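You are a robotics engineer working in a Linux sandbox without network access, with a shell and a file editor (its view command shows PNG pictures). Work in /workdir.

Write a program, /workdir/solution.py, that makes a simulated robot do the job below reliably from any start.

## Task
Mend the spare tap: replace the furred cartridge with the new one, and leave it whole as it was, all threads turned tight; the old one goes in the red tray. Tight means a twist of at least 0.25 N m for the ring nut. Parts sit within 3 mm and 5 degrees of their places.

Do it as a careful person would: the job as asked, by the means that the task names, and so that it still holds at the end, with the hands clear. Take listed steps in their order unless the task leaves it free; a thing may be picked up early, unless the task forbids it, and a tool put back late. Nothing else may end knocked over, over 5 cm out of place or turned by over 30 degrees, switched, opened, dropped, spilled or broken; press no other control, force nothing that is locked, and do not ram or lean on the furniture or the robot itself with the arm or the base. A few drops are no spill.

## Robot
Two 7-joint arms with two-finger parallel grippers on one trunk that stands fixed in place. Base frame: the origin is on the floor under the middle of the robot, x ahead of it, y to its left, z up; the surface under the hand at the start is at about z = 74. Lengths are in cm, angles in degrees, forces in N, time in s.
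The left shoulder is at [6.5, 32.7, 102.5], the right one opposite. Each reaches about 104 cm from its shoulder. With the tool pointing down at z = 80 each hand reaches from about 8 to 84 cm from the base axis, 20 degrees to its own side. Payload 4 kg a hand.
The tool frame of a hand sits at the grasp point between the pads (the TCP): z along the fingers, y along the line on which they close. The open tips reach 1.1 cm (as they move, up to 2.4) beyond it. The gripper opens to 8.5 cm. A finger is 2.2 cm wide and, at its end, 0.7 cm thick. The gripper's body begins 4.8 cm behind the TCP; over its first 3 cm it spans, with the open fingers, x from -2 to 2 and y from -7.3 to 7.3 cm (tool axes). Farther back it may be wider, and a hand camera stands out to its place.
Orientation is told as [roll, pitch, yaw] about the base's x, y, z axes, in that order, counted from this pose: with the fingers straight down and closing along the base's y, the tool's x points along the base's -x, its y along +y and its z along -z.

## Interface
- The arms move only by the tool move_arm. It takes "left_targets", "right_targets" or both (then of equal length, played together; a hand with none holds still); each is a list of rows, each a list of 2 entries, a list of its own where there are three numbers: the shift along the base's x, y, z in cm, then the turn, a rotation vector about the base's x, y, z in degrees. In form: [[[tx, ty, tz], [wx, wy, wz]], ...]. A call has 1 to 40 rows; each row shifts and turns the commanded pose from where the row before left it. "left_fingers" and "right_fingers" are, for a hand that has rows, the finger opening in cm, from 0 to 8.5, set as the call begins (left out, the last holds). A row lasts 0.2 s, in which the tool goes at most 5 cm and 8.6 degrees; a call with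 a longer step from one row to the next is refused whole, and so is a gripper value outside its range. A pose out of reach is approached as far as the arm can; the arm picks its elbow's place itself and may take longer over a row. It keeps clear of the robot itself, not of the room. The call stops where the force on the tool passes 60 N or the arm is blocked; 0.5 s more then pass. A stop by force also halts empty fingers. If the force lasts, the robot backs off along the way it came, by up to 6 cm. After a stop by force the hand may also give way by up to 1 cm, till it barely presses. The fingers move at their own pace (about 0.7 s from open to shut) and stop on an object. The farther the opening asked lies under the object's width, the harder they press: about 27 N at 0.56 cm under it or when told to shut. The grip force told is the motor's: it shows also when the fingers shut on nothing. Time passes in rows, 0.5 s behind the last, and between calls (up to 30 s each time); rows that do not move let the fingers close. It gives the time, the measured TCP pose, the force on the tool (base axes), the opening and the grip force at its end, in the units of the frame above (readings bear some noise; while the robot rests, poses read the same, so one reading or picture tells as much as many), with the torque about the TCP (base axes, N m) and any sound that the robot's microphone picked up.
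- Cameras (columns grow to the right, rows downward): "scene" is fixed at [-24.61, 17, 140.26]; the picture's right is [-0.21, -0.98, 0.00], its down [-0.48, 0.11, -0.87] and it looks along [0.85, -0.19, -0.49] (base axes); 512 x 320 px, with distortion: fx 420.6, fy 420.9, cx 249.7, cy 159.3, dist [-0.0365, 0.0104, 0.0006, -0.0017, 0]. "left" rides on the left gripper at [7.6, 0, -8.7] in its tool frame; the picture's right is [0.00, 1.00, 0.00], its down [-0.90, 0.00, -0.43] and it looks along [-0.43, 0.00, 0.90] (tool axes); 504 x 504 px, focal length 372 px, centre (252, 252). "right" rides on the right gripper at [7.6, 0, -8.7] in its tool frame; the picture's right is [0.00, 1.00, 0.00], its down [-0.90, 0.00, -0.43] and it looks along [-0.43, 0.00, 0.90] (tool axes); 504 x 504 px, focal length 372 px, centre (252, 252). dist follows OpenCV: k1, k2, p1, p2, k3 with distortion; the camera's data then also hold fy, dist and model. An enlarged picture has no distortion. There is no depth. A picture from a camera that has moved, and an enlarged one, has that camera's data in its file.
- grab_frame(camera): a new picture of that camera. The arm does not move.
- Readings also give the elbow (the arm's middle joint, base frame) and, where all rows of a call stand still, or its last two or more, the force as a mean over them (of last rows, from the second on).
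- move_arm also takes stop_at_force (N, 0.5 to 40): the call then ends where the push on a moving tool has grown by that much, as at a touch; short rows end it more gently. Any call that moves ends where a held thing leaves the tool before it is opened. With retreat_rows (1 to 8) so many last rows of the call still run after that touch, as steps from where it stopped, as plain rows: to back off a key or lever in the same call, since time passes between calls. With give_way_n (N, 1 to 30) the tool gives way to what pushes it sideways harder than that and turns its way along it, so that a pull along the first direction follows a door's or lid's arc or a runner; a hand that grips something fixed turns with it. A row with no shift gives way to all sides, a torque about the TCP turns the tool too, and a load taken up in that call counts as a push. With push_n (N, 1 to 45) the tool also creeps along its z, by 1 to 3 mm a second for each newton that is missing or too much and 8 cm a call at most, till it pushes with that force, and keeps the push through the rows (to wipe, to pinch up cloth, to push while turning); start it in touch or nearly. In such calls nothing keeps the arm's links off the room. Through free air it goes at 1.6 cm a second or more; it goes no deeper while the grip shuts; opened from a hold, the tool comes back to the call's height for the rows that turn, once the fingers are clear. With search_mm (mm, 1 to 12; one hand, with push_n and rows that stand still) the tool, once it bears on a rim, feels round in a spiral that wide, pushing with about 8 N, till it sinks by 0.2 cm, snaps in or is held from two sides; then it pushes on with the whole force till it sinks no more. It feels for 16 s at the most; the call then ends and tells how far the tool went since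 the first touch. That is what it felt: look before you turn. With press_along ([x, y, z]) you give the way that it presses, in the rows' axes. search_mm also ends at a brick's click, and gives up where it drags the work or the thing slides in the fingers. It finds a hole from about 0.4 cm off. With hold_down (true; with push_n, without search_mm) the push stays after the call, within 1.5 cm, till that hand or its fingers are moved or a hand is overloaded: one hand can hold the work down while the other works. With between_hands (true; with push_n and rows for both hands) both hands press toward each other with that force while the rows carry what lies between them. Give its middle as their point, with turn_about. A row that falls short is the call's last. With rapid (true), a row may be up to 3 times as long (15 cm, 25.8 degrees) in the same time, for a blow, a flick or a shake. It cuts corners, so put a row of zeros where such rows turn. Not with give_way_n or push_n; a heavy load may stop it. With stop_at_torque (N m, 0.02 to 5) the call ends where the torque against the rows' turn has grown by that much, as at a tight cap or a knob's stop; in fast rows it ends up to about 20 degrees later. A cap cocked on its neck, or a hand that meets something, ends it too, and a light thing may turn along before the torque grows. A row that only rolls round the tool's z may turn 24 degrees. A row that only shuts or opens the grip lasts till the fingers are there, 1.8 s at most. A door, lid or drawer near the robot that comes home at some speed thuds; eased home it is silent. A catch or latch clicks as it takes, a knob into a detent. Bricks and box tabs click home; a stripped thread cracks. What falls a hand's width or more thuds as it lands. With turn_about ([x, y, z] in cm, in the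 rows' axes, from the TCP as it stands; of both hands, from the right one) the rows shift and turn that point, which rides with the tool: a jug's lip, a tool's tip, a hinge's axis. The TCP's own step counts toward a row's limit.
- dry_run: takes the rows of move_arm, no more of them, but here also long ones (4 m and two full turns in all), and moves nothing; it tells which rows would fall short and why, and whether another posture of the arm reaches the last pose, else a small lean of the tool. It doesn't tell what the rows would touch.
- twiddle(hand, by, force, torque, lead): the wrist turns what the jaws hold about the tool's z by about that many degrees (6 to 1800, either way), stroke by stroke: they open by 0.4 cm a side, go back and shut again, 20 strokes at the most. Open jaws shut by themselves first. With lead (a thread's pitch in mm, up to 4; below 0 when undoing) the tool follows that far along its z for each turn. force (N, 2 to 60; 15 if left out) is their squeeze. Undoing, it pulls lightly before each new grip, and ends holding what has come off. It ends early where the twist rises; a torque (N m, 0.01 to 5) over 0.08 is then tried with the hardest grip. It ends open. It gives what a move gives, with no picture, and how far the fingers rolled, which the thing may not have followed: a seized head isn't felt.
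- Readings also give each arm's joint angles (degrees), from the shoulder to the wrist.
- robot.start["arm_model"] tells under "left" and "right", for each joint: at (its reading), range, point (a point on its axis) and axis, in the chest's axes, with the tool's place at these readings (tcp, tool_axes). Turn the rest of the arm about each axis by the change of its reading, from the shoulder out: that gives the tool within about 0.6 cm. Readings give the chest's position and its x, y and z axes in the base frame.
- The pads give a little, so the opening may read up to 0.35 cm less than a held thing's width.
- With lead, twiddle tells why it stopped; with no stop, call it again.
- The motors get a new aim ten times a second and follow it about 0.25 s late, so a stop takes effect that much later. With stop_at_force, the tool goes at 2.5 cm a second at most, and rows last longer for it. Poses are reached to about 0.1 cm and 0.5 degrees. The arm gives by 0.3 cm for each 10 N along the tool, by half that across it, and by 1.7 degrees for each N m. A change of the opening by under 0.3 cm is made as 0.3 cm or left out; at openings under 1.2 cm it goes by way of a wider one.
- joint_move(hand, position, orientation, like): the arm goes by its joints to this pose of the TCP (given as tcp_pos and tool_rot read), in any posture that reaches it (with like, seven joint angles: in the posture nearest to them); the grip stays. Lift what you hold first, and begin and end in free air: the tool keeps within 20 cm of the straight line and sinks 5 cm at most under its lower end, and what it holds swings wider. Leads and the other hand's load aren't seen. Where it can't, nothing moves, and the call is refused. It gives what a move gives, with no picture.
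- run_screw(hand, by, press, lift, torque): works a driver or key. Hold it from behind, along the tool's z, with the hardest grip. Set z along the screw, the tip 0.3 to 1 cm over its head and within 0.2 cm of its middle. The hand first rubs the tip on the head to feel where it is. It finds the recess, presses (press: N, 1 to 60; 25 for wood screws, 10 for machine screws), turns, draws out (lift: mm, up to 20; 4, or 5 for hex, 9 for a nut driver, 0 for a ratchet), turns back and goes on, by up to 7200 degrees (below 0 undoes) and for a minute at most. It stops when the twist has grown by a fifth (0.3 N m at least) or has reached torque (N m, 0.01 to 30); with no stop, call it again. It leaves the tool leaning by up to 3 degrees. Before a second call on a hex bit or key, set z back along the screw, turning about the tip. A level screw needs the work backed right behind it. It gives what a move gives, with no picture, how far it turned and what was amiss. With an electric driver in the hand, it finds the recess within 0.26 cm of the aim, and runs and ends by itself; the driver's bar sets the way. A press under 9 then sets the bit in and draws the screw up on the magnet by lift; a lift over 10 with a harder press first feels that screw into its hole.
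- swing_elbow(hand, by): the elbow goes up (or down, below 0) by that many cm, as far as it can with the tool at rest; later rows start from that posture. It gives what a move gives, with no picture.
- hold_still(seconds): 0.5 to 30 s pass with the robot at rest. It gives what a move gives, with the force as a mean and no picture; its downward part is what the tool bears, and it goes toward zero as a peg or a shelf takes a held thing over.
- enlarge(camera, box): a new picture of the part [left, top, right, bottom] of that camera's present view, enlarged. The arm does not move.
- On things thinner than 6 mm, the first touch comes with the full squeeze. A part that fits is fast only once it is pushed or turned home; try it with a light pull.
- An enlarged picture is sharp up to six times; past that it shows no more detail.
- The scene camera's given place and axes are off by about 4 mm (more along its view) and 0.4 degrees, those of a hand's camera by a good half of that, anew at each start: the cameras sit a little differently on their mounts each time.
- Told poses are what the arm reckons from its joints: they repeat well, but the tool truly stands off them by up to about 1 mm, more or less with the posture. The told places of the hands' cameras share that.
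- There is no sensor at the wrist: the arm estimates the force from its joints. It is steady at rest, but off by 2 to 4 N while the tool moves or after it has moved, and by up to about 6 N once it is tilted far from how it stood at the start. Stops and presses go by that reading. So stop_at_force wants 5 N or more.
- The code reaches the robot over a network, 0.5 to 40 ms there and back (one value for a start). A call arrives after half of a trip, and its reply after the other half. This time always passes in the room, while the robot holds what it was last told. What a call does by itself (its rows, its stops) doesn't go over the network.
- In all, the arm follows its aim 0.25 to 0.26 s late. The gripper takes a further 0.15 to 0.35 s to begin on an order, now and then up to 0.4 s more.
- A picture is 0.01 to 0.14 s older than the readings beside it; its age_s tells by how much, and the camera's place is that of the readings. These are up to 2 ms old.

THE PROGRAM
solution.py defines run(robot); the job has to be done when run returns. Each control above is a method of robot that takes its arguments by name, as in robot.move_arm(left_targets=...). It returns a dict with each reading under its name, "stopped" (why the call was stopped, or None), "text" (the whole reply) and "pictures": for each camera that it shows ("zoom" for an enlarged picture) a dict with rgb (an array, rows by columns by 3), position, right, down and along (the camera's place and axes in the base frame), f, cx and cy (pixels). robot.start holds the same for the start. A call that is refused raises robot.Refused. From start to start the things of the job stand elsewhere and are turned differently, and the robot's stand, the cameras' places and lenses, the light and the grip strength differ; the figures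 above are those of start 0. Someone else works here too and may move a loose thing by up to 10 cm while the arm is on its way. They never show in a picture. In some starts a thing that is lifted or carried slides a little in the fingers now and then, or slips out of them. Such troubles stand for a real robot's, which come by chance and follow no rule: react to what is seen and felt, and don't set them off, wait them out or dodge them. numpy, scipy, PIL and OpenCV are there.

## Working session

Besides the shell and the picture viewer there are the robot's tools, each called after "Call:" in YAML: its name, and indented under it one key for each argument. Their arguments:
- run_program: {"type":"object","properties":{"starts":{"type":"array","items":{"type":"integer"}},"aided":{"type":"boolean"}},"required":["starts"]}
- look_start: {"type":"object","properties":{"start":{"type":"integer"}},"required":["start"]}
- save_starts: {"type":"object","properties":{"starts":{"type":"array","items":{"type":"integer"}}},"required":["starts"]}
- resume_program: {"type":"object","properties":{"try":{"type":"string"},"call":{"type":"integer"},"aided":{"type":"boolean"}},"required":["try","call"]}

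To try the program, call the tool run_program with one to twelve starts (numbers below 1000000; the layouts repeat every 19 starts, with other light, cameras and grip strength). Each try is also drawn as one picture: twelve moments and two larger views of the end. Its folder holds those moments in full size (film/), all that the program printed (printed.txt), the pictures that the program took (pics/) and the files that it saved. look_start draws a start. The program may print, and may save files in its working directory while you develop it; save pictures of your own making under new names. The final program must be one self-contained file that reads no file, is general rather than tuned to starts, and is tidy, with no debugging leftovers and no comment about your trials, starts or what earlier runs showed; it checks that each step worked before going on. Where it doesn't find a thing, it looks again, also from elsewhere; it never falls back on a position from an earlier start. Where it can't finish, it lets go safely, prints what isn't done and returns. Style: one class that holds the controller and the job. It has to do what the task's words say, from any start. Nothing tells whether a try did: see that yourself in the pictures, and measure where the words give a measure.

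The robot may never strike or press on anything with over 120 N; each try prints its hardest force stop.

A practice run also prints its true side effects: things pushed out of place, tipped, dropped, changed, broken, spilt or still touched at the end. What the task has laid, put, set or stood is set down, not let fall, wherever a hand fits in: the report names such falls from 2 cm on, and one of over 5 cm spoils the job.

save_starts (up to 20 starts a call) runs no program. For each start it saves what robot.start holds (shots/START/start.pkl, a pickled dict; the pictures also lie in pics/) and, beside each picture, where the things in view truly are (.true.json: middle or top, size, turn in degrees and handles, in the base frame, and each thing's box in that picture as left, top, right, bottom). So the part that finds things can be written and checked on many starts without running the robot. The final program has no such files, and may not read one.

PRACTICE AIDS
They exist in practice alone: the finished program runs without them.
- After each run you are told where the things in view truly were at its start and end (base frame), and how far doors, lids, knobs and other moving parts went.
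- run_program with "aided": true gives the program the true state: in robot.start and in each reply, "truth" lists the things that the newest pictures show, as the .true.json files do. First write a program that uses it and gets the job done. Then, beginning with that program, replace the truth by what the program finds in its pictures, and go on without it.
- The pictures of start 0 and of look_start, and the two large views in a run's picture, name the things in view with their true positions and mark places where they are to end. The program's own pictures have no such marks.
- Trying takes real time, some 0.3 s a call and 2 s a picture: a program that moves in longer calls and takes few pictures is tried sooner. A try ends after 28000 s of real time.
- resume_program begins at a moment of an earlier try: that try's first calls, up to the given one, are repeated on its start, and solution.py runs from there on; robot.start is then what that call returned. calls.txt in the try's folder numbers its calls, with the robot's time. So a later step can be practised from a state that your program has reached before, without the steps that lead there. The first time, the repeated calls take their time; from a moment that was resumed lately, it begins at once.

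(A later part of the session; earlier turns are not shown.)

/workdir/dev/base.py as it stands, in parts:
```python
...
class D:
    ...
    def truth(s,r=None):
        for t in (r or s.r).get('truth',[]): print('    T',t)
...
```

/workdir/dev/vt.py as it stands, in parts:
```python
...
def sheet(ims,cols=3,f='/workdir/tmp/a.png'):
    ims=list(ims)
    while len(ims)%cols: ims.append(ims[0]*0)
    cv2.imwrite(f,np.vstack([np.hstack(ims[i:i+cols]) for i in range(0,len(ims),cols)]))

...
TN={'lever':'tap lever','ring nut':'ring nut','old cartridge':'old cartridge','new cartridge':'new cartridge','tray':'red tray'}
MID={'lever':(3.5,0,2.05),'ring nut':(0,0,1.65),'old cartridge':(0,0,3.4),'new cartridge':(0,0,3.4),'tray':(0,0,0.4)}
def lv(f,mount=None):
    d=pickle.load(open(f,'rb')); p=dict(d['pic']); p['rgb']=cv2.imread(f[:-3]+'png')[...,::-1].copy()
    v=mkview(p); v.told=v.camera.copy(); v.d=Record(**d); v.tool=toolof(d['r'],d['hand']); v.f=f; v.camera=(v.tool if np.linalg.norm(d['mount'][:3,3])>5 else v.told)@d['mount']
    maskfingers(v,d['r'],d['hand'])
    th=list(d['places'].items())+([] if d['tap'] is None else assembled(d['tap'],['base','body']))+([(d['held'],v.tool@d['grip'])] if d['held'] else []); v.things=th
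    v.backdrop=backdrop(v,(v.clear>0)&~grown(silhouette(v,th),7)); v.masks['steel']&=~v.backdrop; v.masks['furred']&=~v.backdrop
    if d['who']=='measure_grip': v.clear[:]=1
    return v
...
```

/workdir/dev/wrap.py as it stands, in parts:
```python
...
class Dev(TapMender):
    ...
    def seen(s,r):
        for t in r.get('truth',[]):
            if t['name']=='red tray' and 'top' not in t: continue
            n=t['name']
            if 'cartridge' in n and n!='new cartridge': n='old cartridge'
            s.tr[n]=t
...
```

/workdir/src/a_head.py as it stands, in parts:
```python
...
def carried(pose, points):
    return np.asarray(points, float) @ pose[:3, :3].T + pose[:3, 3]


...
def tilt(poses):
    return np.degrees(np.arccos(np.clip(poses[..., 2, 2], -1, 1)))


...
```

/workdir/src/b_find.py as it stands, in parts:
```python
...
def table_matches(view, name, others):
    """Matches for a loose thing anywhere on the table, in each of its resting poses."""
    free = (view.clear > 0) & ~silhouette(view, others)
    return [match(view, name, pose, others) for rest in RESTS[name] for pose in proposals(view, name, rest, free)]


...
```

Call:
run_program:
  starts: [2,4]
  aided: true

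```text
start 2: the program ran to its end; ended at 991 s after 567 calls; force stops 0; side effects: none; picture: runs/026_start2/film.png
truly, at the start (base frame, cm): new cartridge middle [57.7, 5.3, 77.4], turned 125.0 degrees; ring nut middle [51.0, 0.1, 83.3], turned -45.0 degrees; tap lever middle [48.5, -2.4, 87.4], turned -45.0 degrees; red tray top [69.4, 4.3, 74.4], turned -45.0 degrees
truly, at the end (base frame, cm): new cartridge middle [51.1, 0.1, 83.8], turned -22.0 degrees; ring nut middle [53.9, -12.8, 75.6], turned -27.0 degrees; tap lever middle [55.1, 14.9, 76.0], turned 149.0 degrees; furred cartridge middle [69.5, 4.2, 77.8], turned 9.0 degrees; red tray top [69.4, 4.3, 74.4], turned -45.0 degrees; blue caramel jar middle [65.8, -19.7, 76.2], turned -45.0 degrees; red jam jar middle [72.9, -12.7, 76.2], turned -45.0 degrees; red tray middle [69.4, 4.3, 75.1], turned -45.0 degrees; brown carton left bottom flap middle [73.4, -31.9, 74.8], turned to 0.0 degrees (shut 90.0, open 0.0); brown carton left wall middle [79.6, -25.7, 74.8], turned to 2.0 degrees (shut 90.0, open 0.0); brown carton front bottom flap middle [75.3, -34.3, 74.2], turned to 0.0 degrees (shut 90.0, open 0.0); brown carton middle [81.7, -27.9, 74.2], turned -45.0 degrees; brown carton left top flap middle [85.8, -19.6, 74.8], turned to 0.0 degrees (shut 90.0, open 0.0); brown carton front top flap middle [88.2, -21.4, 74.2], turned to 0.0 degrees (shut 90.0, open 0.0)
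truly, parts that move: brown carton left wall turns from 90 (shut) to 0 (open) degrees: 2 at the start, 2 to 2 on the way, 2 at the end; brown carton left bottom flap turns from 90 (shut) to 0 (open) degrees: 0 at the start, 0 to 0 on the way, 0 at the end; brown carton left top flap turns from 90 (shut) to 0 (open) degrees: 0 at the start, 0 to 0 on the way, 0 at the end; brown carton front bottom flap turns from 90 (shut) to 0 (open) degrees: 0 at the start, 0 to 0 on the way, 0 at the end; brown carton front top flap turns from 90 (shut) to 0 (open) degrees: 0 at the start, 0 to 0 on the way, 0 at the end
 DROP lever [56.7, 7.8, 76.1] 164 The lever: it slipped out of the fingers. DROP ring nut [46.3, -11.9, 75.6] 0 The ring nut: it slipped out of the fingers. DROP old cartridge [40.8, -1.5, 77.4] 0 The old cartridge: it slipped out of the fingers. The old cartridge: it is no longer where it was seen. The old cartridge: it is no longer where it was seen. The old cartridge: it is no longer where it was seen. DROP new cartridge [62.5, 12.8, 77.4] 0 The new cartridge: it slipped out of the fingers. DROP ring nut [64.7, 14.5, 75.6] 180 The ring nut: it slipped out of the fingers. The ring nut: the fingers met something. Stopped: the ring nut was not found. Not done: screw the ring nut tight, push the lever on, check the tray. left looks 107 cpu 328 grip 44.3 Ez 104.51 inserts 1 twists

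start 4: the program ran to its end; ended at 622 s after 279 calls; force stops 1, the hardest at 60 N; side effects: none; picture: runs/026_start4/film.png
truly, at the start (base frame, cm): new cartridge middle [48.8, -8.4, 77.4], turned -16.0 degrees; ring nut middle [41.0, 1.1, 83.3], turned 0.0 degrees; tap lever middle [41.0, -2.4, 87.4], turned 0.0 degrees; red tray top [50.1, 8.3, 74.4], turned 122.0 degrees; mixer tap leaflet middle [49.3, 35.5, 87.3], turned 2.0 degrees; red tray middle [50.1, 8.3, 75.1], turned 122.0 degrees; blue caramel jar middle [65.5, -2.4, 76.2], turned 0.0 degrees
truly, at the end (base frame, cm): new cartridge middle [48.8, -8.4, 77.4], turned -16.0 degrees; ring nut middle [31.9, -6.5, 75.6], turned 23.0 degrees; tap lever middle [38.0, 13.3, 76.0], turned 120.0 degrees; furred cartridge middle [52.3, 20.7, 77.4], turned 161.0 degrees; red tray top [50.1, 8.3, 74.4], turned 122.0 degrees; mixer tap leaflet middle [49.3, 35.5, 87.3], turned 2.0 degrees
truly, parts that move: brown carton left wall turns from 90 (shut) to 0 (open) degrees: 2 at the start, 2 to 2 on the way, 2 at the end; brown carton left bottom flap turns from 90 (shut) to 0 (open) degrees: 0 at the start, 0 to 0 on the way, 0 at the end; brown carton left top flap turns from 90 (shut) to 0 (open) degrees: 0 at the start, 0 to 0 on the way, 0 at the end; brown carton front bottom flap turns from 90 (shut) to 0 (open) degrees: 0 at the start, 0 to 0 on the way, 0 at the end; brown carton front top flap turns from 90 (shut) to 0 (open) degrees: 0 at the start, 0 to 0 on the way, 0 at the end; brown carton back bottom flap turns from 90 (shut) to 0 (open) degrees: 0 at the start, 0 to 0 on the way, 0 at the end; brown carton back wall turns from 90 (shut) to 0 (open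) degrees: 178 at the start, 178 to 178 on the way, 178 at the end
 DROP lever [42.1, 14.5, 76.0] 0 The lever: it slipped out of the fingers. DROP ring nut [55.1, -1.1, 75.6] 0 The ring nut: it slipped out of the fingers. DROP old cartridge [58.4, 1.6, 75.8] 90 The old cartridge: it slipped out of the fingers. The old cartridge: the way to its goal is blocked. The old cartridge: the way to it is blocked. The old cartridge: it is no longer where it was seen. Stopped: the old cartridge was not found. Not done: put the old cartridge in the tray, put the new cartridge in, screw the ring nut tight, push the lever on, check the tray. left looks 52 cpu 222 grip 44.4 Ez 114.99 inserts 0 twists
```

```bash
cd /workdir; cat > dev/ev.sh <<'P'
#!/bin/bash
grep -E '#|>>|The |DROP|Stopped' runs/$1/log.txt | grep -vE '# (stroke|pull|prove|tap)|torque grew|lower/rise' | sed -E 's/ F \[[^]]*\] Mz [-0-9.]*//; s/left hand out of reach.*/OOR/; s/right hand out of reach.*/OOR/; s/the force on the tool changed.*/FORCE/; s/; trying again//; s/ +/ /g' | cut -c1-170
P
chmod +x dev/ev.sh; dev/ev.sh 026_start2 | sed -n 2,150p | awk '/None/{n++; if(n>3) next} !/None/{n=0} {print}'
```

```text
 19 35.8 take/rise l [51.04, 0.09, 89.41] [0.1, 0.0, -135.0] g 4.22 J [-9, 64, -74] E [27, 14, 134] >> heard: pop
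DROP lever [56.7, 7.8, 76.1] 164
The lever: it slipped out of the fingers.
 # find lever v7 at [59.6 10.5 77. ] tilt 173 err [ 0.43 -0.04 -0.73] eyaw -175.1 ttilt 164 c 0.79 s 0.62 v 0.95
 # find lever v8 at [59.5 10.5 77. ] tilt 173 err [ 0.2 0. -0.73] eyaw -177.4 ttilt 164 c 0.90 s 0.70 v 0.98
 # find lever v9 at [59.4 10.7 77.4] tilt 164 err [-0.06 0.18 0.27] eyaw -179.4 ttilt 164 c 0.85 s 0.65 v 0.81
 # find lever v10 at [59.5 10.7 77.3] tilt 164 err [-0.05 0.13 0.2 ] eyaw -179.0 ttilt 164 c 0.82 s 0.71 v 0.88
 # grip lever v12 at [55.6 13. 79.1] tilt 90 err [0.2 0.13 0.01] eyaw 93.3 ttilt 92 [0.51] in tool [0.79 0.09 1.65]
 # setdown 0.29
 # find lever v13 at [55.3 13. 76.1] tilt 90 err [0.02 0.1 0.01] eyaw 88.5 ttilt 90 c 0.60 s 0.52 v 1.00
 # find lever v14 at [55.3 13.1 76.1] tilt 90 err [-0.01 -0.02 0.01] eyaw 90.4 ttilt 90 c 0.38 s 0.56 v 0.89
 # find lever v15 at [55.3 13.1 76.1] tilt 90 err [-0.04 0.01 0.01] eyaw 90.5 ttilt 90 c 0.31 s 0.57 v 0.82
 # grip lever v17 at [59.6 10.3 79.2] tilt 90 err [-0.06 -0.03 0.14] eyaw 91.3 ttilt 90 [0.55] in tool [0.95 0.04 1.66]
 # setdown 0.17
 # find lever None v18 [56.3, 12.5, 75.6] 90
 # find lever None v19 [56.3, 12.5, 75.6] 90
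 # find lever None v20 [56.3, 12.5, 75.6] 90
 # find lever v23 at [59.8 10.7 76.1] tilt 90 err [6.98 0.23 0.01] eyaw -88.9 ttilt 90 c 0.53 s 0.53 v 0.78
 # find lever v24 at [60.3 10.4 76.1] tilt 90 err [0.55 0.01 0.01] eyaw 90.6 ttilt 90 c 0.62 s 0.54 v 1.00
 # find lever v25 at [59.7 10.3 76.1] tilt 90 err [0.03 0. 0.01] eyaw 89.2 ttilt 90 c 0.43 s 0.59 v 1.00
 # find lever v26 at [59.8 10.3 76.1] tilt 90 err [ 0.08 -0.06 0.01] eyaw 89.2 ttilt 90 c 0.40 s 0.64 v 0.97
 # grip lever v28 at [39.3 -1.9 78. ] tilt 25 err [-0.15 -0.1 -0. ] eyaw 1.5 ttilt 25 [0.67] in tool [-0.87 0. 1.96]
 # setdown -0.05
 # find lever v29 at [39.2 -1.2 74. ] tilt 0 err [0.08 0.07 0.05] eyaw -1.6 c 0.79 s 0.57 v 1.00
 # find lever v30 at [39.2 -1.4 74. ] tilt 0 err [-0.04 -0. 0.05] eyaw 0.5 c 0.77 s 0.70 v 0.90
 # find lever v31 at [39.2 -1.3 74. ] tilt 0 err [-0.07 0.03 0.05] eyaw 0.9 c 0.81 s 0.69 v 0.90
 # grip lever v33 at [53.1 11.9 77.2] tilt 1 err [-0.06 0.04 0.2 ] eyaw 1.4 [0.61] in tool [-0.2 0.04 2.57]
 # setdown 0.19
 # find lever v34 at [53.3 11.8 74. ] tilt 0 err [-0.03 -0.09 0.05] eyaw -0.0 c 0.87 s 0.71 v 1.00
 # find ring nut v35 at [51. 0. 81.8] tilt 0 err [ 0.03 -0.07 0.15] c 0.61 s 0.74 v 1.00
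DROP ring nut [46.3, -11.9, 75.6] 0
The ring nut: it slipped out of the fingers.
 # find ring nut v36 at [ 46.4 -11.9 74. ] tilt 0 err [ 0.08 -0.02 0.05] c 0.60 s 0.78 v 1.00
 # find ring nut v37 at [ 46.4 -11.9 74. ] tilt 0 err [0.05 0.01 0.05] c 0.59 s 0.79 v 1.00
 # find ring nut v38 at [ 46.3 -11.8 74. ] tilt 0 err [0.02 0.06 0.05] c 0.73 s 0.68 v 1.00
 # find ring nut v39 at [ 46.3 -11.9 74.2] tilt 1 err [ 0.02 -0.01 0.3 ] c 0.80 s 0.74 v 1.00
 # grip ring nut v41 at [ 51. -11.7 77.4] tilt 0 err [ 0.04 -0.12 0.32] [0.7] in tool [0.24 0.04 3. ]
 # setdown 0.27
 # find ring nut v42 at [ 51.1 -11.8 74. ] tilt 0 err [0.09 0.06 0.05] c 0.61 s 0.78 v 1.00
 # find old cartridge v43 at [51.1 0. 80.7] tilt 0 err [ 0.05 -0.07 0.3 ] c 0.70 s 0.63 v 1.00
DROP old cartridge [40.8, -1.5, 77.4] 0
The old cartridge: it slipped out of the fingers.
 # find old cartridge v44 at [40.8 -1.5 74. ] tilt 0 err [-0.01 -0.02 0. ] c 0.85 s 0.57 v 1.00
 # find old cartridge None v45 [40.8, -1.5, 77.4] 0
The old cartridge: it is no longer where it was seen.
 # find old cartridge v46 at [40.9 -1.5 74. ] tilt 0 err [ 0.06 -0.03 0. ] c 0.89 s 0.54 v 1.00
 # find old cartridge None v47 [40.8, -1.5, 77.4] 0
The old cartridge: it is no longer where it was seen.
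 # find old cartridge v48 at [40.8 -1.6 74. ] tilt 0 err [ 0.04 -0.06 0. ] c 0.94 s 0.54 v 1.00
 # find old cartridge None v49 [40.8, -1.5, 77.4] 0
The old cartridge: it is no longer where it was seen.
 # find old cartridge None v50 [40.8, -1.5, 77.4] 0
 # find old cartridge None v51 [40.8, -1.5, 77.4] 0
 # find old cartridge None v52 [40.8, -1.5, 77.4] 0
 # find old cartridge v54 at [40.8 -1.6 74. ] tilt 0 err [-0.04 -0.09 0. ] c 0.90 s 0.57 v 1.00
 # find old cartridge None v55 [40.8, -1.5, 77.4] 0
 # find old cartridge v56 at [40.7 -1.5 74. ] tilt 0 err [-0.07 0.01 0. ] c 0.73 s 0.62 v 1.00
 # find old cartridge v57 at [40.8 -1.5 74. ] tilt 0 err [0. 0.04 0. ] c 0.86 s 0.61 v 1.00
 # find old cartridge v58 at [40.8 -1.5 74. ] tilt 0 err [-0.03 -0.03 0. ] c 0.90 s 0.59 v 1.00
 # find old cartridge v59 at [40.9 -1.5 74.4] tilt 1 err [ 0.11 -0.01 0.39] c 0.83 s 0.64 v 1.00
 # find tray v60 at [69.5 4.3 74. ] tilt 0 err [0.07 0.01 0. ] c 0.85 s 0.67 v 0.85
 # grip old cartridge v61 at [69.4 4.2 77.2] tilt 0 err [0.07 0.01 0.15] [0.57] in tool [-0.51 0.02 5.34]
 # setdown 0.21
 # find old cartridge v62 at [69.5 4.3 74.4] tilt 0 err [-0. 0.03 0. ] c 0.98 s 0.64 v 1.00
 # find tray v63 at [69.5 4.3 74. ] tilt 0 err [0.1 0.05 0. ] c 0.76 s 0.65 v 0.85
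 # find new cartridge v64 at [59. 4.5 74. ] tilt 0 err [0.11 0.07 0. ] c 0.82 s 0.72 v 1.00
 # find new cartridge v65 at [58.9 4.4 74. ] tilt 0 err [0.04 0.02 0. ] c 0.93 s 0.72 v 1.00
 # find new cartridge v66 at [59. 4.4 74. ] tilt 0 err [ 0.07 -0.05 0. ] c 0.92 s 0.63 v 1.00
DROP new cartridge [62.5, 12.8, 77.4] 0
The new cartridge: it slipped out of the fingers.
 # find new cartridge v67 at [62.5 12.8 74. ] tilt 0 err [0.01 0.04 0. ] c 0.82 s 0.74 v 1.00
 # find new cartridge v68 at [62.5 12.9 74. ] tilt 0 err [-0. 0.08 0. ] c 0.91 s 0.66 v 1.00
 # find new cartridge v69 at [62.5 12.9 74. ] tilt 0 err [-0.04 0.11 0. ] c 0.90 s 0.61 v 1.00
 # grip new cartridge v70 at [50.9 0. 83.6] tilt 0 err [-0.02 0.01 0.11] [0.67] in tool [0.15 0.05 4.9 ]
 # insert new cartridge 0.15
 # find new cartridge v71 at [51.1 0.1 80.4] tilt 0 err [-0.02 -0.05 0.03] c 0.81 s 0.72 v 1.00
 # find ring nut v72 at [ 51.1 -11.8 74. ] tilt 0 err [0.06 0.06 0.05] c 0.60 s 0.76 v 1.00
 # find ring nut v73 at [ 51. -11.8 74. ] tilt 0 err [0.01 0.09 0.05] c 0.76 s 0.67 v 1.00
 # find ring nut v74 at [ 51. -11.9 74.3] tilt 1 err [ 0.02 -0.01 0.35] c 0.82 s 0.74 v 1.00
DROP ring nut [64.7, 14.5, 75.6] 180
The ring nut: it slipped out of the fingers.
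 # find ring nut v75 at [64.8 14.7 77.3] tilt 180 err [0.06 0.19 0.05] ttilt 180 c 0.62 s 0.80 v 0.62
 # find ring nut v76 at [64.7 14.6 77.3] tilt 180 err [0.03 0.11 0.05] ttilt 180 c 0.63 s 0.78 v 1.00
 # find ring nut v77 at [64.8 14.4 77.3] tilt 180 err [ 0.07 -0.13 0.05] ttilt 180 c 0.75 s 0.75 v 1.00
407 844.6 _run_code/take l [64.62, 12.91, 77.61] [1.2, 54.8, -99.1] g 7.04 J [-5, 91, -111] E [33, 0, 105] >> stopped in row 6 (left hand): FORCE
The ring nut: the fingers met something.
 # find ring nut v78 at [64.7 14.6 77.3] tilt 180 err [-0. 0.07 0.05] ttilt 180 c 0.63 s 0.78 v 1.00
 # find ring nut v79 at [64.6 14.5 77.3] tilt 180 err [-0.05 -0.04 0.05] ttilt 180 c 0.79 s 0.76 v 1.00
 # find ring nut v80 at [64.7 14.5 77.3] tilt 180 err [-0.03 -0.04 0.05] ttilt 180 c 0.81 s 0.66 v 1.00
 # grip ring nut v82 at [58.9 4.8 79.5] tilt 90 err [0.13 0.18 0.07] ttilt 92 [0.72] in tool [1.42 0.02 0.53]
 # setdown 0.13
 # find ring nut v83 at [57.8 5.1 76.5] tilt 90 err [-0.01 0.03 0.05] ttilt 90 c 0.71 s 0.68 v 1.00
 # find ring nut v84 at [57.9 5.1 76.5] tilt 90 err [ 0.04 -0.02 0.05] ttilt 90 c 0.85 s 0.72 v 1.00
 # find ring nut v85 at [57.9 5.1 76.5] tilt 90 err [0.05 0.04 0.05] ttilt 90 c 0.87 s 0.62 v 1.00
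 # grip ring nut v87 at [ 53.3 -13.3 78.2] tilt 25 err [-0.16 -0.07 0.22] ttilt 25 [0.75] in tool [-1.51 0.02 1.61]
 # setdown 0.2
465 926.3 travel/travel l [50.39, -15.03, 93.08] [-0.1, 46.3, -149.8] g 7.04 J [8, 71, -91] E [11, -4, 122] >> OOR
466 927.0 travel/travel l [50.38, -15.03, 93.06] [-0.1, 46.3, -149.7] g 7.04 J [8, 71, -92] E [11, -4, 122] >> OOR
467 928.2 travel/travel l [50.38, -15.02, 93.06] [-0.1, 46.3, -149.7] g 8.53 J [8, 71, -92] E [11, -4, 122] >> OOR
468 928.9 travel/travel l [50.38, -15.02, 93.06] [-0.1, 46.3, -149.7] g 8.53 J [8, 71, -92] E [11, -4, 122] >> OOR
 # find ring nut v88 at [ 53.9 -12.8 74. ] tilt 0 err [ 0.01 -0. 0.05] c 0.62 s 0.77 v 1.00
470 931.1 travel/travel l [50.38, -15.03, 93.06] [-0.1, 46.3, -149.7] g 8.53 J [8, 71, -92] E [11, -4, 122] >> OOR
471 931.8 travel/travel l [50.38, -15.03, 93.06] [-0.1, 46.3, -149.7] g 8.53 J [8, 71, -92] E [11, -4, 122] >> OOR
472 932.5 travel/travel l [50.38, -15.03, 93.06] [-0.1, 46.3, -149.7] g 8.53 J [8, 71, -92] E [11, -4, 122] >> OOR
473 933.2 travel/travel l [50.38, -15.02, 93.06] [-0.1, 46.3, -149.7] g 8.53 J [8, 71, -92] E [11, -4, 122] >> OOR
 # find ring nut v89 at [ 53.9 -12.8 74. ] tilt 0 err [ 0.01 -0. 0.05] c 0.61 s 0.77 v 1.00
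475 934.2 travel/travel l [50.38, -15.03, 93.06] [-0.1, 46.3, -149.7] g 8.53 J [8, 71, -92] E [11, -4, 122] >> OOR
476 934.9 travel/travel l [50.38, -15.03, 93.06] [-0.1, 46.3, -149.7] g 8.53 J [8, 71, -92] E [11, -4, 122] >> OOR
477 935.6 travel/travel l [50.38, -15.03, 93.06] [-0.1, 46.3, -149.7] g 8.53 J [8, 71, -92] E [11, -4, 122] >> OOR
478 936.3 travel/travel l [50.38, -15.03, 93.06] [-0.1, 46.3, -149.7] g 8.53 J [8, 71, -92] E [11, -4, 122] >> OOR
 # find ring nut v90 at [ 53.9 -12.8 74. ] tilt 0 err [ 0.01 -0.03 0.05] c 0.61 s 0.77 v 1.00
480 937.3 travel/travel l [50.38, -15.03, 93.06] [-0.1, 46.3, -149.7] g 8.53 J [8, 71, -92] E [11, -4, 122] >> OOR
481 938.0 travel/travel l [50.38, -15.03, 93.06] [-0.1, 46.3, -149.7] g 8.53 J [8, 71, -92] E [11, -4, 122] >> OOR
482 938.7 travel/travel l [50.38, -15.03, 93.06] [-0.1, 46.3, -149.7] g 8.53 J [8, 71, -92] E [11, -4, 122] >> OOR
483 939.4 travel/travel l [50.38, -15.03, 93.06] [-0.1, 46.3, -149.7] g 8.53 J [8, 71, -92] E [11, -4, 122] >> OOR
 # find ring nut v91 at [ 53.9 -12.8 74. ] tilt 0 err [ 0.01 -0.01 0.05] c 0.62 s 0.77 v 1.00
485 940.4 travel/travel l [50.38, -15.02, 93.06] [-0.1, 46.3, -149.7] g 8.53 J [8, 71, -92] E [11, -4, 122] >> OOR
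486 941.1 travel/travel l [50.38, -15.03, 93.06] [-0.1, 46.3, -149.7] g 8.53 J [8, 71, -92] E [11, -4, 122] >> OOR
487 941.8 travel/travel l [50.38, -15.03, 93.06] [-0.1, 46.3, -149.7] g 8.53 J [8, 71, -92] E [11, -4, 122] >> OOR
488 942.5 travel/travel l [50.38, -15.03, 93.06] [-0.1, 46.3, -149.7] g 8.53 J [8, 71, -92] E [11, -4, 122] >> OOR
 # find ring nut v92 at [ 53.9 -12.8 74. ] tilt 0 err [ 0.01 -0.03 0.05] c 0.61 s 0.77 v 1.00
490 943.5 travel/travel l [50.38, -15.02, 93.06] [-0.1, 46.3, -149.7] g 8.53 J [8, 71, -92] E [11, -4, 122] >> OOR
491 944.2 travel/travel l [50.38, -15.02, 93.06] [-0.1, 46.3, -149.7] g 8.53 J [8, 71, -92] E [11, -4, 122] >> OOR
492 944.9 travel/travel l [50.38, -15.03, 93.06] [-0.1, 46.3, -149.7] g 8.53 J [8, 71, -92] E [11, -4, 122] >> OOR
493 945.6 travel/travel l [50.38, -15.03, 93.06] [-0.1, 46.3, -149.7] g 8.53 J [8, 71, -92] E [11, -4, 122] >> OOR
 # find ring nut v93 at [ 53.9 -12.8 74. ] tilt 0 err [ 0.01 -0.03 0.05] c 0.61 s 0.77 v 1.00
495 946.6 travel/travel l [50.38, -15.02, 93.06] [-0.1, 46.3, -149.7] g 8.53 J [8, 71, -92] E [11, -4, 122] >> OOR
496 947.3 travel/travel l [50.38, -15.02, 93.06] [-0.1, 46.3, -149.7] g 8.53 J [8, 71, -92] E [11, -4, 122] >> OOR
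497 948.0 travel/travel l [50.38, -15.02, 93.06] [-0.1, 46.3, -149.7] g 8.53 J [8, 71, -92] E [11, -4, 122] >> OOR
498 948.7 travel/travel l [50.38, -15.03, 93.06] [-0.1, 46.3, -149.7] g 8.53 J [8, 71, -92] E [11, -4, 122] >> OOR
 # find ring nut v94 at [ 53.9 -12.8 74. ] tilt 0 err [ 0.04 -0.03 0.05] c 0.62 s 0.77 v 1.00
500 949.6 travel/travel l [50.38, -15.03, 93.06] [-0.1, 46.3, -149.7] g 8.53 J [8, 71, -92] E [11, -4, 122] >> OOR
501 950.3 travel/travel l [50.38, -15.02, 93.06] [-0.1, 46.3, -149.7] g 8.53 J [8, 71, -92] E [11, -4, 122] >> OOR
502 951.1 travel/travel l [50.38, -15.02, 93.06] [-0.1, 46.3, -149.7] g 8.53 J [8, 71, -92] E [11, -4, 122] >> OOR
503 951.8 travel/travel l [50.38, -15.02, 93.06] [-0.1, 46.3, -149.7] g 8.53 J [8, 71, -92] E [11, -4, 122] >> OOR
 # find ring nut v95 at [ 53.9 -12.8 74. ] tilt 0 err [ 0.01 -0.01 0.05] c 0.62 s 0.77 v 1.00
505 952.7 travel/travel l [50.38, -15.03, 93.06] [-0.1, 46.3, -149.7] g 8.53 J [8, 71, -92] E [11, -4, 122] >> OOR
506 953.4 travel/travel l [50.38, -15.03, 93.06] [-0.1, 46.3, -149.7] g 8.53 J [8, 71, -92] E [11, -4, 122] >> OOR
507 954.1 travel/travel l [50.38, -15.02, 93.06] [-0.1, 46.3, -149.7] g 8.53 J [8, 71, -92] E [11, -4, 122] >> OOR
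508 954.9 travel/travel l [50.38, -15.02, 93.06] [-0.1, 46.3, -149.7] g 8.53 J [8, 71, -92] E [11, -4, 122] >> OOR
 # find ring nut v96 at [ 53.9 -12.8 74. ] tilt 0 err [ 0.01 -0.01 0.05] c 0.61 s 0.76 v 1.00
510 955.8 travel/travel l [50.38, -15.03, 93.06] [-0.1, 46.3, -149.7] g 8.53 J [8, 71, -92] E [11, -4, 122] >> OOR
511 956.5 travel/travel l [50.38, -15.03, 93.06] [-0.1, 46.3, -149.7] g 8.53 J [8, 71, -92] E [11, -4, 122] >> OOR
512 957.2 travel/travel l [50.38, -15.03, 93.06] [-0.1, 46.3, -149.7] g 8.53 J [8, 71, -92] E [11, -4, 122] >> OOR
513 957.9 travel/travel l [50.38, -15.02, 93.06] [-0.1, 46.3, -149.7] g 8.53 J [8, 71, -92] E [11, -4, 122] >> OOR
 # find ring nut v97 at [ 53.9 -12.8 74. ] tilt 0 err [ 0.01 -0.01 0.05] c 0.61 s 0.77 v 1.00
```

```bash
cd /workdir && sed -n '/grip ring nut v87/,+14p' runs/026_start2/log.txt | cut -c1-260; grep -B12 'grip ring nut v87' runs/026_start2/log.txt | cut -c1-170;  echo; sed -n '/DROP old cartridge/,+75p' runs/026_start4/log.txt | sed -E 's/ Mz [-0-9.]*//; s/left hand out of reach.*/OOR/; s/ +/ /g' | cut -c1-190 | grep -v '^ v[0-9]'
```

```text
  # grip ring nut v87 at [ 53.3 -13.3  78.2] tilt 25 err [-0.16 -0.07  0.22] ttilt 25 [0.75] in tool [-1.51  0.02  1.61]
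459  916.7 set_down/hold_over       l [52.66, -13.62, 80.09] [-0.4, 64.7, -150.0] F [1.8, -1.1, -3.7] Mz 0.0 g 5.0 J [13, 65, -108] E [8, -9, 108] 
460  918.2 lower/rise               l [52.68, -13.58, 77.62] [-0.4, 64.8, -150.1] F [1.1, -0.4, -1.6] Mz 0.01 g 5.0 J [13, 64, -110] E [8, -9, 106] 
461  920.9 lower/rise               l [52.67, -13.62, 77.32] [-0.1, 65.3, -149.6] F [1.8, -0.4, 0.0] Mz 0.03 g 5.0 J [13, 65, -110] E [8, -9, 105] >> stopped in row 11 (left hand): the force on the tool changed by as much as was asked; the commanded pose now l
  # setdown 0.2
462  922.4 let_go/set_fingers       l [52.68, -13.62, 77.33] [-0.6, 64.8, -150.1] F [1.1, -2.3, 0.4] Mz 0.15 g 7.04 J [13, 65, -110] E [9, -9, 105] 
463  923.6 park/set_down            l [50.32, -15.06, 78.57] [-0.6, 64.8, -150.1] F [1.8, -0.6, 1.5] Mz -0.07 g 7.04 J [13, 68, -109] E [7, -9, 106] 
464  925.1 travel/rise              l [50.29, -15.03, 92.97] [-0.7, 64.6, -150.3] F [1.4, -0.7, -1.2] Mz -0.05 g 7.04 J [16, 72, -100] E [6, -7, 116] 
465  926.3 travel/travel            l [50.39, -15.03, 93.08] [-0.1, 46.3, -149.8] F [1.3, -0.5, -1.0] Mz -0.1 g 7.04 J [8, 71, -91] E [11, -4, 122] >> left hand out of reach, approached as far as the arm can: row 3 (row 3: the arm would meet the other arm; sho
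466  927.0 travel/travel            l [50.38, -15.03, 93.06] [-0.1, 46.3, -149.7] F [0.6, -1.2, -0.7] Mz -0.06 g 7.04 J [8, 71, -92] E [11, -4, 122] >> left hand out of reach, approached as far as the arm can: row 1 (row 1: the arm would meet the other arm; sh
467  928.2 travel/travel            l [50.38, -15.02, 93.06] [-0.1, 46.3, -149.7] F [0.6, -1.2, -0.6] Mz -0.07 g 8.53 J [8, 71, -92] E [11, -4, 122] >> left hand out of reach, approached as far as the arm can: row 1 (row 1: the arm would meet the other arm; sh
468  928.9 travel/travel            l [50.38, -15.02, 93.06] [-0.1, 46.3, -149.7] F [0.6, -1.1, -0.7] Mz -0.08 g 8.53 J [8, 71, -92] E [11, -4, 122] >> left hand out of reach, approached as far as the arm can: row 1 (row 1: the arm would meet the other arm; sh
    v88 locate
  # find ring nut v88 at [ 53.9 -12.8  74. ] tilt 0 err [ 0.01 -0.    0.05] c 0.62 s 0.77 v 1.00
470  931.1 travel/travel            l [50.38, -15.03, 93.06] [-0.1, 46.3, -149.7] F [0.6, -1.1, -0.7] Mz -0.09 g 8.53 J [8, 71, -92] E [11, -4, 122] >> left hand out of reach, approached as far as the arm can: row 1 (row 1: the arm would meet the other arm; sh
  # find ring nut v85 at [57.9  5.1 76.5] tilt 90 err [0.05 0.04 0.05] ttilt 90 c 0.87 s 0.62 v 1.00
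448  900.0 _run_code/take           l [56.99, 3.65, 78.33] [-0.2, -0.1, 57.4] F [0.5, -0.6, -0.5] Mz -0.03 g 7.0 J [9, 54, 86] E [37, 19, 128] 
449  901.7 close_on/set_fingers     l [56.98, 3.7, 78.34] [-0.3, -0.1, 57.4] F [1.5, -1.9, 0.5] Mz -0.11 g 5.0 J [9, 54, 87] E [37, 19, 128] 
450  903.2 take/rise                l [57.02, 3.69, 79.85] [-0.3, -0.1, 57.4] F [0.7, -1.8, -2.6] Mz -0.09 g 5.0 J [9, 55, 87] E [36, 19, 129] 
451  905.4 travel/rise              l [56.99, 3.72, 92.98] [-0.2, -0.1, 57.4] F [1.4, -1.3, -2.8] Mz -0.06 g 5.0 J [8, 73, 88] E [33, 22, 133] 
452  906.1 travel/travel            l [56.98, 3.69, 92.98] [-0.3, -0.1, 57.4] F [1.5, -0.8, -3.0] Mz -0.05 g 5.0 J [8, 73, 88] E [32, 22, 133] 
453  910.7 travel/travel            l [52.57, -13.73, 92.98] [0.0, 0.0, -149.9] F [1.5, -0.3, -3.2] Mz -0.05 g 5.0 J [-18, 87, -68] E [28, 6, 126] 
454  913.0 travel/travel            l [52.54, -13.71, 93.08] [-0.3, 65.0, -149.9] F [1.4, -0.1, -2.1] Mz -0.2 g 5.0 J [16, 69, -100] E [7, -7, 116] 
    v86 park
456  913.8 travel/travel            l [52.56, -13.7, 93.02] [-0.4, 64.8, -150.0] F [1.3, -0.3, -1.7] Mz -0.13 g 5.0 J [16, 69, -99] E [7, -7, 116] 
457  915.8 travel/travel            l [52.63, -13.72, 80.28] [-0.3, 64.8, -150.0] F [1.1, -2.6, -2.3] Mz 0.1 g 5.0 J [13, 65, -108] E [8, -9, 108] 
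    v87 measure_grip
  # grip ring nut v87 at [ 53.3 -13.3  78.2] tilt 25 err [-0.16 -0.07  0.22] ttilt 25 [0.75] in tool [-1.51  0.02  1.61]

DROP old cartridge [58.4, 1.6, 75.8] 90
174 291.5 let_go/set_fingers l [53.3, 2.41, 81.16] [52.5, 6.6, -173.8] F [-2.4, 0.6, 1.4] g 5.8 J [-40, 7, 38] E [41, 50, 120] >> the left upper arm leant on something, up to 19 N
The old cartridge: it slipped out of the fingers; trying again.
175 292.9 travel/rise l [53.43, 2.72, 93.05] [52.4, 6.6, -173.5] F [-1.7, 0.2, 1.4] g 5.8 J [-43, 22, 26] E [33, 46, 132] >> the left upper arm leant on something, up to 21 N
176 294.8 travel/travel l [53.6, 2.7, 93.1] [0.1, 0.0, -176.7] F [-2.4, -0.8, -2.1] g 5.8 J [-3, 70, -34] E [28, 18, 135] 
177 295.7 travel/travel l [54.12, -1.45, 92.96] [0.0, -0.2, -176.7] F [-1.0, -0.8, 0.5] g 5.8 J [-3, 74, -37] E [29, 16, 133] 
178 296.8 travel/travel l [54.11, -1.47, 92.97] [0.0, -0.2, -176.7] F [-0.2, -0.9, -0.6] g 8.53 J [-3, 74, -37] E [29, 16, 133] 
 # find old cartridge v21 at [55.5 -0.1 75.8] tilt 90 err [ 0.01 -0.02 -0.05] ttilt 90 c 0.99 s 0.59 v 1.00
180 300.4 travel/travel l [58.21, 1.48, 93.03] [0.4, -29.9, -150.0] F [-2.0, 0.1, -0.8] g 5.8 J [-23, 108, -54] E [42, 21, 120] 
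181 302.3 travel/travel l [58.2, 1.59, 79.72] [0.1, -30.2, -149.5] F [-3.5, -1.4, -1.6] g 5.8 J [-22, 92, -47] E [44, 20, 116] 
 # find old cartridge v22 at [55.5 -0.2 75.8] tilt 90 err [-0.02 -0.01 -0.05] ttilt 90 c 0.90 s 0.59 v 1.00
183 304.1 _run_code/take l [58.17, 1.56, 77.35] [0.2, -30.1, -149.6] F [-2.1, -1.2, -0.7] g 5.8 J [-22, 90, -46] E [44, 20, 115] 
 # find old cartridge v23 at [55.4 -0.2 75.8] tilt 90 err [-0.11 -0.04 -0.05] ttilt 90 c 0.84 s 0.59 v 1.00
185 305.2 _run_code/take l [58.08, 1.53, 77.35] [0.2, -30.1, -149.6] F [-2.5, -0.8, -0.3] g 5.8 J [-22, 90, -46] E [44, 20, 115] 
186 306.9 close_on/set_fingers l [58.11, 1.52, 77.27] [0.2, -30.1, -149.6] F [-2.1, -0.5, -0.6] g 3.43 J [-22, 90, -46] E [44, 20, 115] 
187 308.4 take/rise l [58.12, 1.52, 78.78] [0.2, -30.1, -149.6] F [-3.0, 0.5, -0.6] g 3.43 J [-22, 91, -47] E [44, 20, 116] 
188 310.4 travel/rise l [58.1, 1.49, 92.96] [0.1, -30.1, -149.5] F [-1.5, 0.2, 0.2] g 3.43 J [-23, 108, -54] E [42, 21, 120] 
189 311.9 travel/travel l [58.13, 1.51, 93.02] [0.2, -0.2, -149.6] F [-2.1, 1.0, 1.1] g 3.43 J [-7, 76, -57] E [31, 16, 132] 
190 315.6 travel/travel l [52.23, -1.32, 93.04] [0.1, -0.2, 89.7] F [-2.1, -0.1, -1.8] g 3.43 J [14, 73, 45] E [32, 20, 133] 
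191 317.8 travel/travel l [52.15, -1.4, 93.02] [-0.2, 59.7, 89.5] F [-2.0, 0.4, 0.5] g 3.43 J [-18, 26, 95] E [39, 49, 123] 
193 318.6 travel/travel l [52.16, -1.38, 92.96] [-0.2, 59.6, 89.5] F [-2.5, -0.1, 0.8] g 3.43 J [-18, 26, 95] E [39, 49, 124] 
194 320.5 travel/travel l [52.06, -1.69, 83.12] [-1.0, 59.1, 88.0] F [-3.3, 2.2, -0.8] g 3.43 J [-13, 20, 102] E [42, 50, 115] >> the left upper arm leant on something, up to 48 N | hardest 
The old cartridge: the way to its goal is blocked; trying again.
195 322.2 travel/rise l [52.09, -1.66, 93.03] [-1.5, 59.2, 87.9] F [-2.1, -1.2, 0.4] g 3.43 J [-16, 26, 94] E [39, 49, 123] >> the left upper arm leant on something, up to 23 N | hardest pre
196 324.4 travel/travel l [52.13, -1.67, 93.1] [-0.5, 0.3, 88.5] F [-1.1, -1.2, -0.7] g 3.43 J [13, 72, 46] E [31, 20, 134] >> hardest press of base, trunk or arm so far: 41 N | stops so far
197 328.8 travel/travel l [51.53, 19.31, 93.05] [-0.5, 0.3, -120.6] F [-2.2, -0.3, -2.4] g 3.43 J [-11, 62, -66] E [24, 23, 139] >> hardest press of base, trunk or arm so far: 41 N | stops s
198 330.9 travel/travel l [51.57, 19.26, 93.08] [-0.4, 60.0, -120.3] F [-3.0, 0.2, -0.9] g 3.43 J [30, 58, -119] E [14, 1, 128] >> hardest press of base, trunk or arm so far: 41 N | stops so
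200 331.7 travel/travel l [51.53, 19.26, 93.04] [-0.9, 60.0, -120.7] F [-3.1, -0.1, -0.7] g 3.43 J [30, 58, -119] E [14, 1, 128] >> hardest press of base, trunk or arm so far: 41 N | stops s
201 333.7 travel/travel l [51.55, 19.33, 80.17] [-0.9, 60.0, -120.8] F [-2.5, 0.3, -0.3] g 3.43 J [25, 48, -127] E [17, -4, 119] >> hardest press of base, trunk or arm so far: 41 N | stops s
 # grip old cartridge v26 at [52.3 20.6 77.1] tilt 0 err [-0.03 -0.21 0.14] [0.64] in tool [-1.9 -0.01 2.78]
203 334.6 set_down/hold_over l [51.53, 19.33, 79.98] [-0.9, 60.0, -120.8] F [-2.1, -0.7, -1.2] g 3.43 J [25, 48, -127] E [17, -4, 119] >> hardest press of base, trunk or arm so far: 41 N | s
204 335.3 hold_over/settle_on l [51.52, 19.34, 80.11] [0.6, 59.9, -119.5] F [-2.0, -0.6, -2.2] g 3.43 J [25, 47, -128] E [17, -4, 119] >> hardest press of base, trunk or arm so far: 41 N | s
205 336.0 hold_over/settle_on l [51.53, 19.32, 79.97] [0.5, 60.0, -119.6] F [-1.8, -0.5, -1.2] g 3.43 J [25, 47, -128] E [17, -4, 119] >> hardest press of base, trunk or arm so far: 41 N | s
206 337.5 lower/rise l [51.53, 19.35, 77.51] [-0.2, 59.6, -120.2] F [-1.0, 0.4, -2.3] g 3.43 J [24, 46, -129] E [18, -5, 117] >> hardest press of base, trunk or arm so far: 41 N | stops so f
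207 339.8 lower/rise l [51.52, 19.28, 77.19] [-0.2, 59.7, -120.2] F [-0.2, 1.5, 0.8] g 3.43 J [24, 46, -129] E [18, -5, 117] >> hardest press of base, trunk or arm so far: 41 N | stops so fa
 # setdown 0.15
208 341.3 let_go/set_fingers l [51.52, 19.28, 77.19] [-0.2, 59.7, -120.2] F [-0.4, 1.3, -0.3] g 5.8 J [24, 46, -129] E [18, -5, 117] >> hardest press of base, trunk or arm so far: 41 N | sto
209 342.6 park/set_down l [50.23, 17.01, 78.71] [-0.1, 59.7, -120.2] F [-2.0, -0.4, 0.4] g 5.8 J [23, 50, -128] E [16, -5, 118] >> hardest press of base, trunk or arm so far: 41 N | stops so
210 344.1 travel/rise l [50.23, 17.05, 93.04] [-0.2, 59.5, -120.2] F [-1.7, -0.2, -1.3] g 5.8 J [27, 60, -118] E [13, 1, 128] >> hardest press of base, trunk or arm so far: 41 N | stops so f
211 346.5 travel/travel l [50.23, 17.09, 92.99] [0.0, 0.3, -120.2] F [-1.4, -0.2, -0.7] g 5.8 J [-11, 61, -69] E [23, 22, 139] >> hardest press of base, trunk or arm so far: 41 N | stops so 
212 347.4 travel/travel l [52.19, 20.6, 92.98] [0.0, 0.2, -120.3] F [-1.7, 0.5, -0.6] g 5.8 J [-12, 62, -64] E [25, 23, 139] >> hardest press of base, trunk or arm so far: 41 N | stops so fa
213 348.5 travel/travel l [52.2, 20.62, 92.98] [0.0, 0.2, -120.3] F [-1.7, 0.5, -0.5] g 8.53 J [-12, 62, -64] E [25, 23, 139] >> hardest press of base, trunk or arm so far: 41 N | stops so f
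 # find old cartridge None v27 [52.3, 20.7, 77.4] 0
215 358.4 travel/travel l [52.28, 20.57, 105.97] [0.0, 0.3, -120.2] F [-1.2, -1.4, 0.3] g 8.53 J [-9, 83, -67] E [21, 25, 141] >> hardest press of base, trunk or arm so far: 41 N | stops so 
 # find old cartridge None v28 [52.3, 20.7, 77.4] 0
217 373.5 travel/travel l [52.24, 20.59, 105.99] [0.0, 0.2, 19.6] F [-1.9, -0.6, 0.2] g 8.53 J [9, 83, 138] E [24, 33, 141] >> hardest press of base, trunk or arm so far: 41 N | stops so far
 # find old cartridge None v29 [52.3, 20.7, 77.4] 0
219 385.5 travel/travel l [52.27, 20.61, 105.95] [0.3, 0.2, 139.7] F [-2.1, -2.6, 0.4] g 8.53 J [-1, 82, 26] E [22, 29, 141] >> hardest press of base, trunk or arm so far: 41 N | stops so fa
 # find old cartridge None v30 [52.3, 20.7, 77.4] 0
221 396.5 travel/travel l [41.02, 1.1, 103.95] [0.3, 0.4, -139.9] F [0.8, -0.5, -1.0] g 8.53 J [-5, 78, -78] E [17, 21, 141] >> hardest press of base, trunk or arm so far: 41 N | stops so fa
222 397.9 travel/travel l [41.09, 1.12, 96.96] [0.1, 0.2, -140.2] F [-2.3, -0.6, 0.3] g 8.53 J [-6, 67, -77] E [18, 19, 140] >> hardest press of base, trunk or arm so far: 41 N | stops so fa
 # find old cartridge v31 at [39.2 5.1 75.8] tilt 90 err [-13.36 -19.03 -1.65] c 0.45 s 0.55 v 0.42
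224 409.3 travel/travel l [39.14, 3.55, 93.05] [0.2, 0.2, -140.2] F [-1.9, 0.2, -0.3] g 8.53 J [-6, 58, -76] E [18, 20, 141] >> hardest press of base, trunk or arm so far: 41 N | stops so fa
 # find old cartridge v32 at [39. 5.2 75.8] tilt 90 err [-13.44 -18.91 -1.65] c 0.58 s 0.52 v 0.52
226 421.3 travel/travel l [38.91, 1.91, 92.96] [0.1, -34.8, 87.8] F [-2.9, 1.3, -1.4] g 5.8 J [26, 96, 26] E [26, 10, 132] >> hardest press of base, trunk or arm so far: 41 N | stops so far:
227 423.3 travel/travel l [38.94, 1.4, 82.48] [-1.2, -34.9, 88.5] F [-2.8, -0.3, 2.4] g 5.95 J [28, 84, 20] E [28, 7, 127] >> hardest press of base, trunk or arm so far: 41 N | stops so far:
The old cartridge: the way to it is blocked; trying again.
228 425.1 travel/rise l [39.11, 1.52, 92.95] [-1.1, -34.8, 88.5] F [-0.9, -0.9, -0.5] g 6.16 J [27, 96, 26] E [26, 10, 131] >> hardest press of base, trunk or arm so far: 41 N | stops so far
229 426.8 travel/travel l [39.06, 3.81, 93.0] [0.1, -0.2, 88.2] F [-2.0, -0.9, 0.5] g 8.53 J [12, 59, 40] E [23, 25, 140] >> hardest press of base, trunk or arm so far: 41 N | stops so far: 
 # find old cartridge None v33 [52.3, 20.7, 77.4] 0
231 436.6 travel/travel l [39.1, 3.81, 105.99] [0.1, -0.1, 88.3] F [-0.5, -1.6, -0.4] g 8.53 J [8, 81, 43] E [19, 28, 142] >> hardest press of base, trunk or arm so far: 41 N | stops so far:
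 # find old cartridge None v34 [52.3, 20.7, 77.4] 0
```

```bash
cd /workdir && cat > tmp/t4.py <<'P'
exec(open('dev/vt.py').read())
import time
for run,n,name in [(2,75,'ring nut'),(2,76,'ring nut'),(2,77,'ring nut'),(2,83,'ring nut'),(2,7,'lever'),(2,8,'lever'),(2,13,'lever'),(2,18,'lever'),(2,19,'lever'),(2,23,'lever'),(2,45,'old cartridge'),(2,50,'old cartridge'),(4,27,'old cartridge'),(4,28,'old cartridge'),(4,31,'old cartridge'),(4,32,'old cartridge')]:
    v=lv(f'runs/026_start{run}/v{n:02d}.pkl')
    others=[(k,p) for k,p in v.things if k not in(name,'tray','base')]
    ms=table_matches(v,name,others); t=v.d.truth[TN[name]]
    print(run,n,name,t['centre'],t['tilt']); seen=set()
    for m in sorted(ms,key=lambda m:-m.score):
        k=round(tilt(m.pose))
        if k in seen: continue
        seen.add(k); print('     ',carried(m.pose,MID[name]),k,'c %.2f s %.2f v %.2f'%(m.colour,m.support,m.sight))
P
python3 tmp/t4.py
python3 - <<'P'
exec(open('/workdir/dev/vt.py').read())
sheet([cv2.resize(cv2.imread(f'/workdir/runs/026_start{r}/v{n:02d}.png'),(340,340)) for r,n in [(2,18),(2,45),(4,27),(4,32),(2,76),(2,14)]],3)
P
```

```text
2 75 ring nut [64.7, 14.5, 75.6] 180
      [64.76 14.69 75.65] 180 c 0.62 s 0.80 v 0.62
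      [64.86 14.71 75.65] 0 c 0.64 s 0.70 v 0.59
      [63.36 15.55 76.55] 90 c 0.13 s 0.31 v 0.53
2 76 ring nut [64.7, 14.5, 75.6] 180
      [64.72 14.61 75.65] 180 c 0.63 s 0.78 v 1.00
      [64.63 14.5  75.65] 0 c 0.66 s 0.57 v 1.00
      [64.66 14.45 76.55] 90 c 0.65 s 0.38 v 1.00
2 77 ring nut [64.7, 14.5, 75.6] 180
      [64.77 14.39 75.65] 180 c 0.75 s 0.73 v 1.00
      [64.85 14.38 75.65] 0 c 0.64 s 0.52 v 1.00
      [63.96 14.15 76.55] 90 c 0.48 s 0.30 v 1.00
2 83 ring nut [56.9, 3.7, 76.5] 90
      [57.03  2.89 76.55] 90 c 0.72 s 0.41 v 1.00
      [56.79  3.71 75.65] 0 c 0.69 s 0.37 v 1.00
      [56.87  3.88 75.65] 180 c 0.66 s 0.36 v 1.00
2 7 lever [56.7, 7.8, 76.1] 164
      [57.13  7.76 75.37] 173 c 0.79 s 0.62 v 0.95
      [56.9   8.11 76.05] 0 c 0.83 s 0.55 v 0.92
      [56.73  8.35 75.61] 90 c 0.71 s 0.30 v 0.96
2 8 lever [56.7, 7.8, 76.1] 164
      [56.88  7.81 75.37] 173 c 0.89 s 0.70 v 0.98
      [56.9   8.11 76.05] 0 c 0.86 s 0.55 v 0.97
      [56.43  8.04 75.61] 90 c 0.53 s 0.40 v 1.00
2 13 lever [51.3, 12.6, 75.6] 90
      [51.39 12.55 75.61] 90 c 0.54 s 0.52 v 1.00
      [51.37 12.35 76.05] 0 c 0.42 s 0.35 v 1.00
      [51.44 13.01 75.37] 173 c 0.40 s 0.35 v 1.00
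2 18 lever [56.3, 12.5, 75.6] 90
      [77.56  7.77 75.37] 173 c 0.78 s 0.55 v 0.02
      [76.09  7.83 76.05] 0 c 0.59 s 0.50 v 0.07
      [56.35 12.48 75.61] 90 c 0.53 s 0.46 v 1.00
2 19 lever [56.3, 12.5, 75.6] 90
      [56.23 12.44 75.61] 90 c 0.56 s 0.38 v 1.00
      [73.74 13.29 75.37] 173 c 0.21 s 0.34 v 1.00
      [76.    8.58 76.05] 0 c 0.21 s 0.32 v 1.00
2 23 lever [56.3, 12.5, 75.6] 90
      [63.28 12.73 75.61] 90 c 0.53 s 0.53 v 0.78
2 45 old cartridge [40.8, -1.5, 77.4] 0
      [40.78 -1.49 77.4 ] 0 c 0.87 s 0.49 v 1.00
      [40.06 -1.47 75.75] 90 c 0.36 s 0.21 v 1.00
2 50 old cartridge [40.8, -1.5, 77.4] 0
      [40.81 -1.55 77.4 ] 0 c 0.95 s 0.49 v 1.00
      [41.17 -1.19 75.75] 90 c 0.36 s 0.21 v 1.00
4 27 old cartridge [52.3, 20.7, 77.4] 0
      [52.35 20.74 77.4 ] 0 c 0.93 s 0.43 v 1.00
      [ 44.71 -15.2   75.75] 90 c 0.80 s 0.32 v 0.50
4 28 old cartridge [52.3, 20.7, 77.4] 0
      [66.13 27.83 75.75] 90 c 0.85 s 0.42 v 0.55
      [52.31 20.72 77.4 ] 0 c 0.89 s 0.38 v 1.00
4 31 old cartridge [52.3, 20.7, 77.4] 0
      [38.94  1.67 75.75] 90 c 0.45 s 0.55 v 0.42
      [48.86 -8.53 77.4 ] 0 c 0.00 s 0.62 v 0.08
4 32 old cartridge [52.3, 20.7, 77.4] 0
      [38.86  1.79 75.75] 90 c 0.58 s 0.52 v 0.52
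      [40.61  1.89 77.4 ] 0 c 0.63 s 0.35 v 0.00
```

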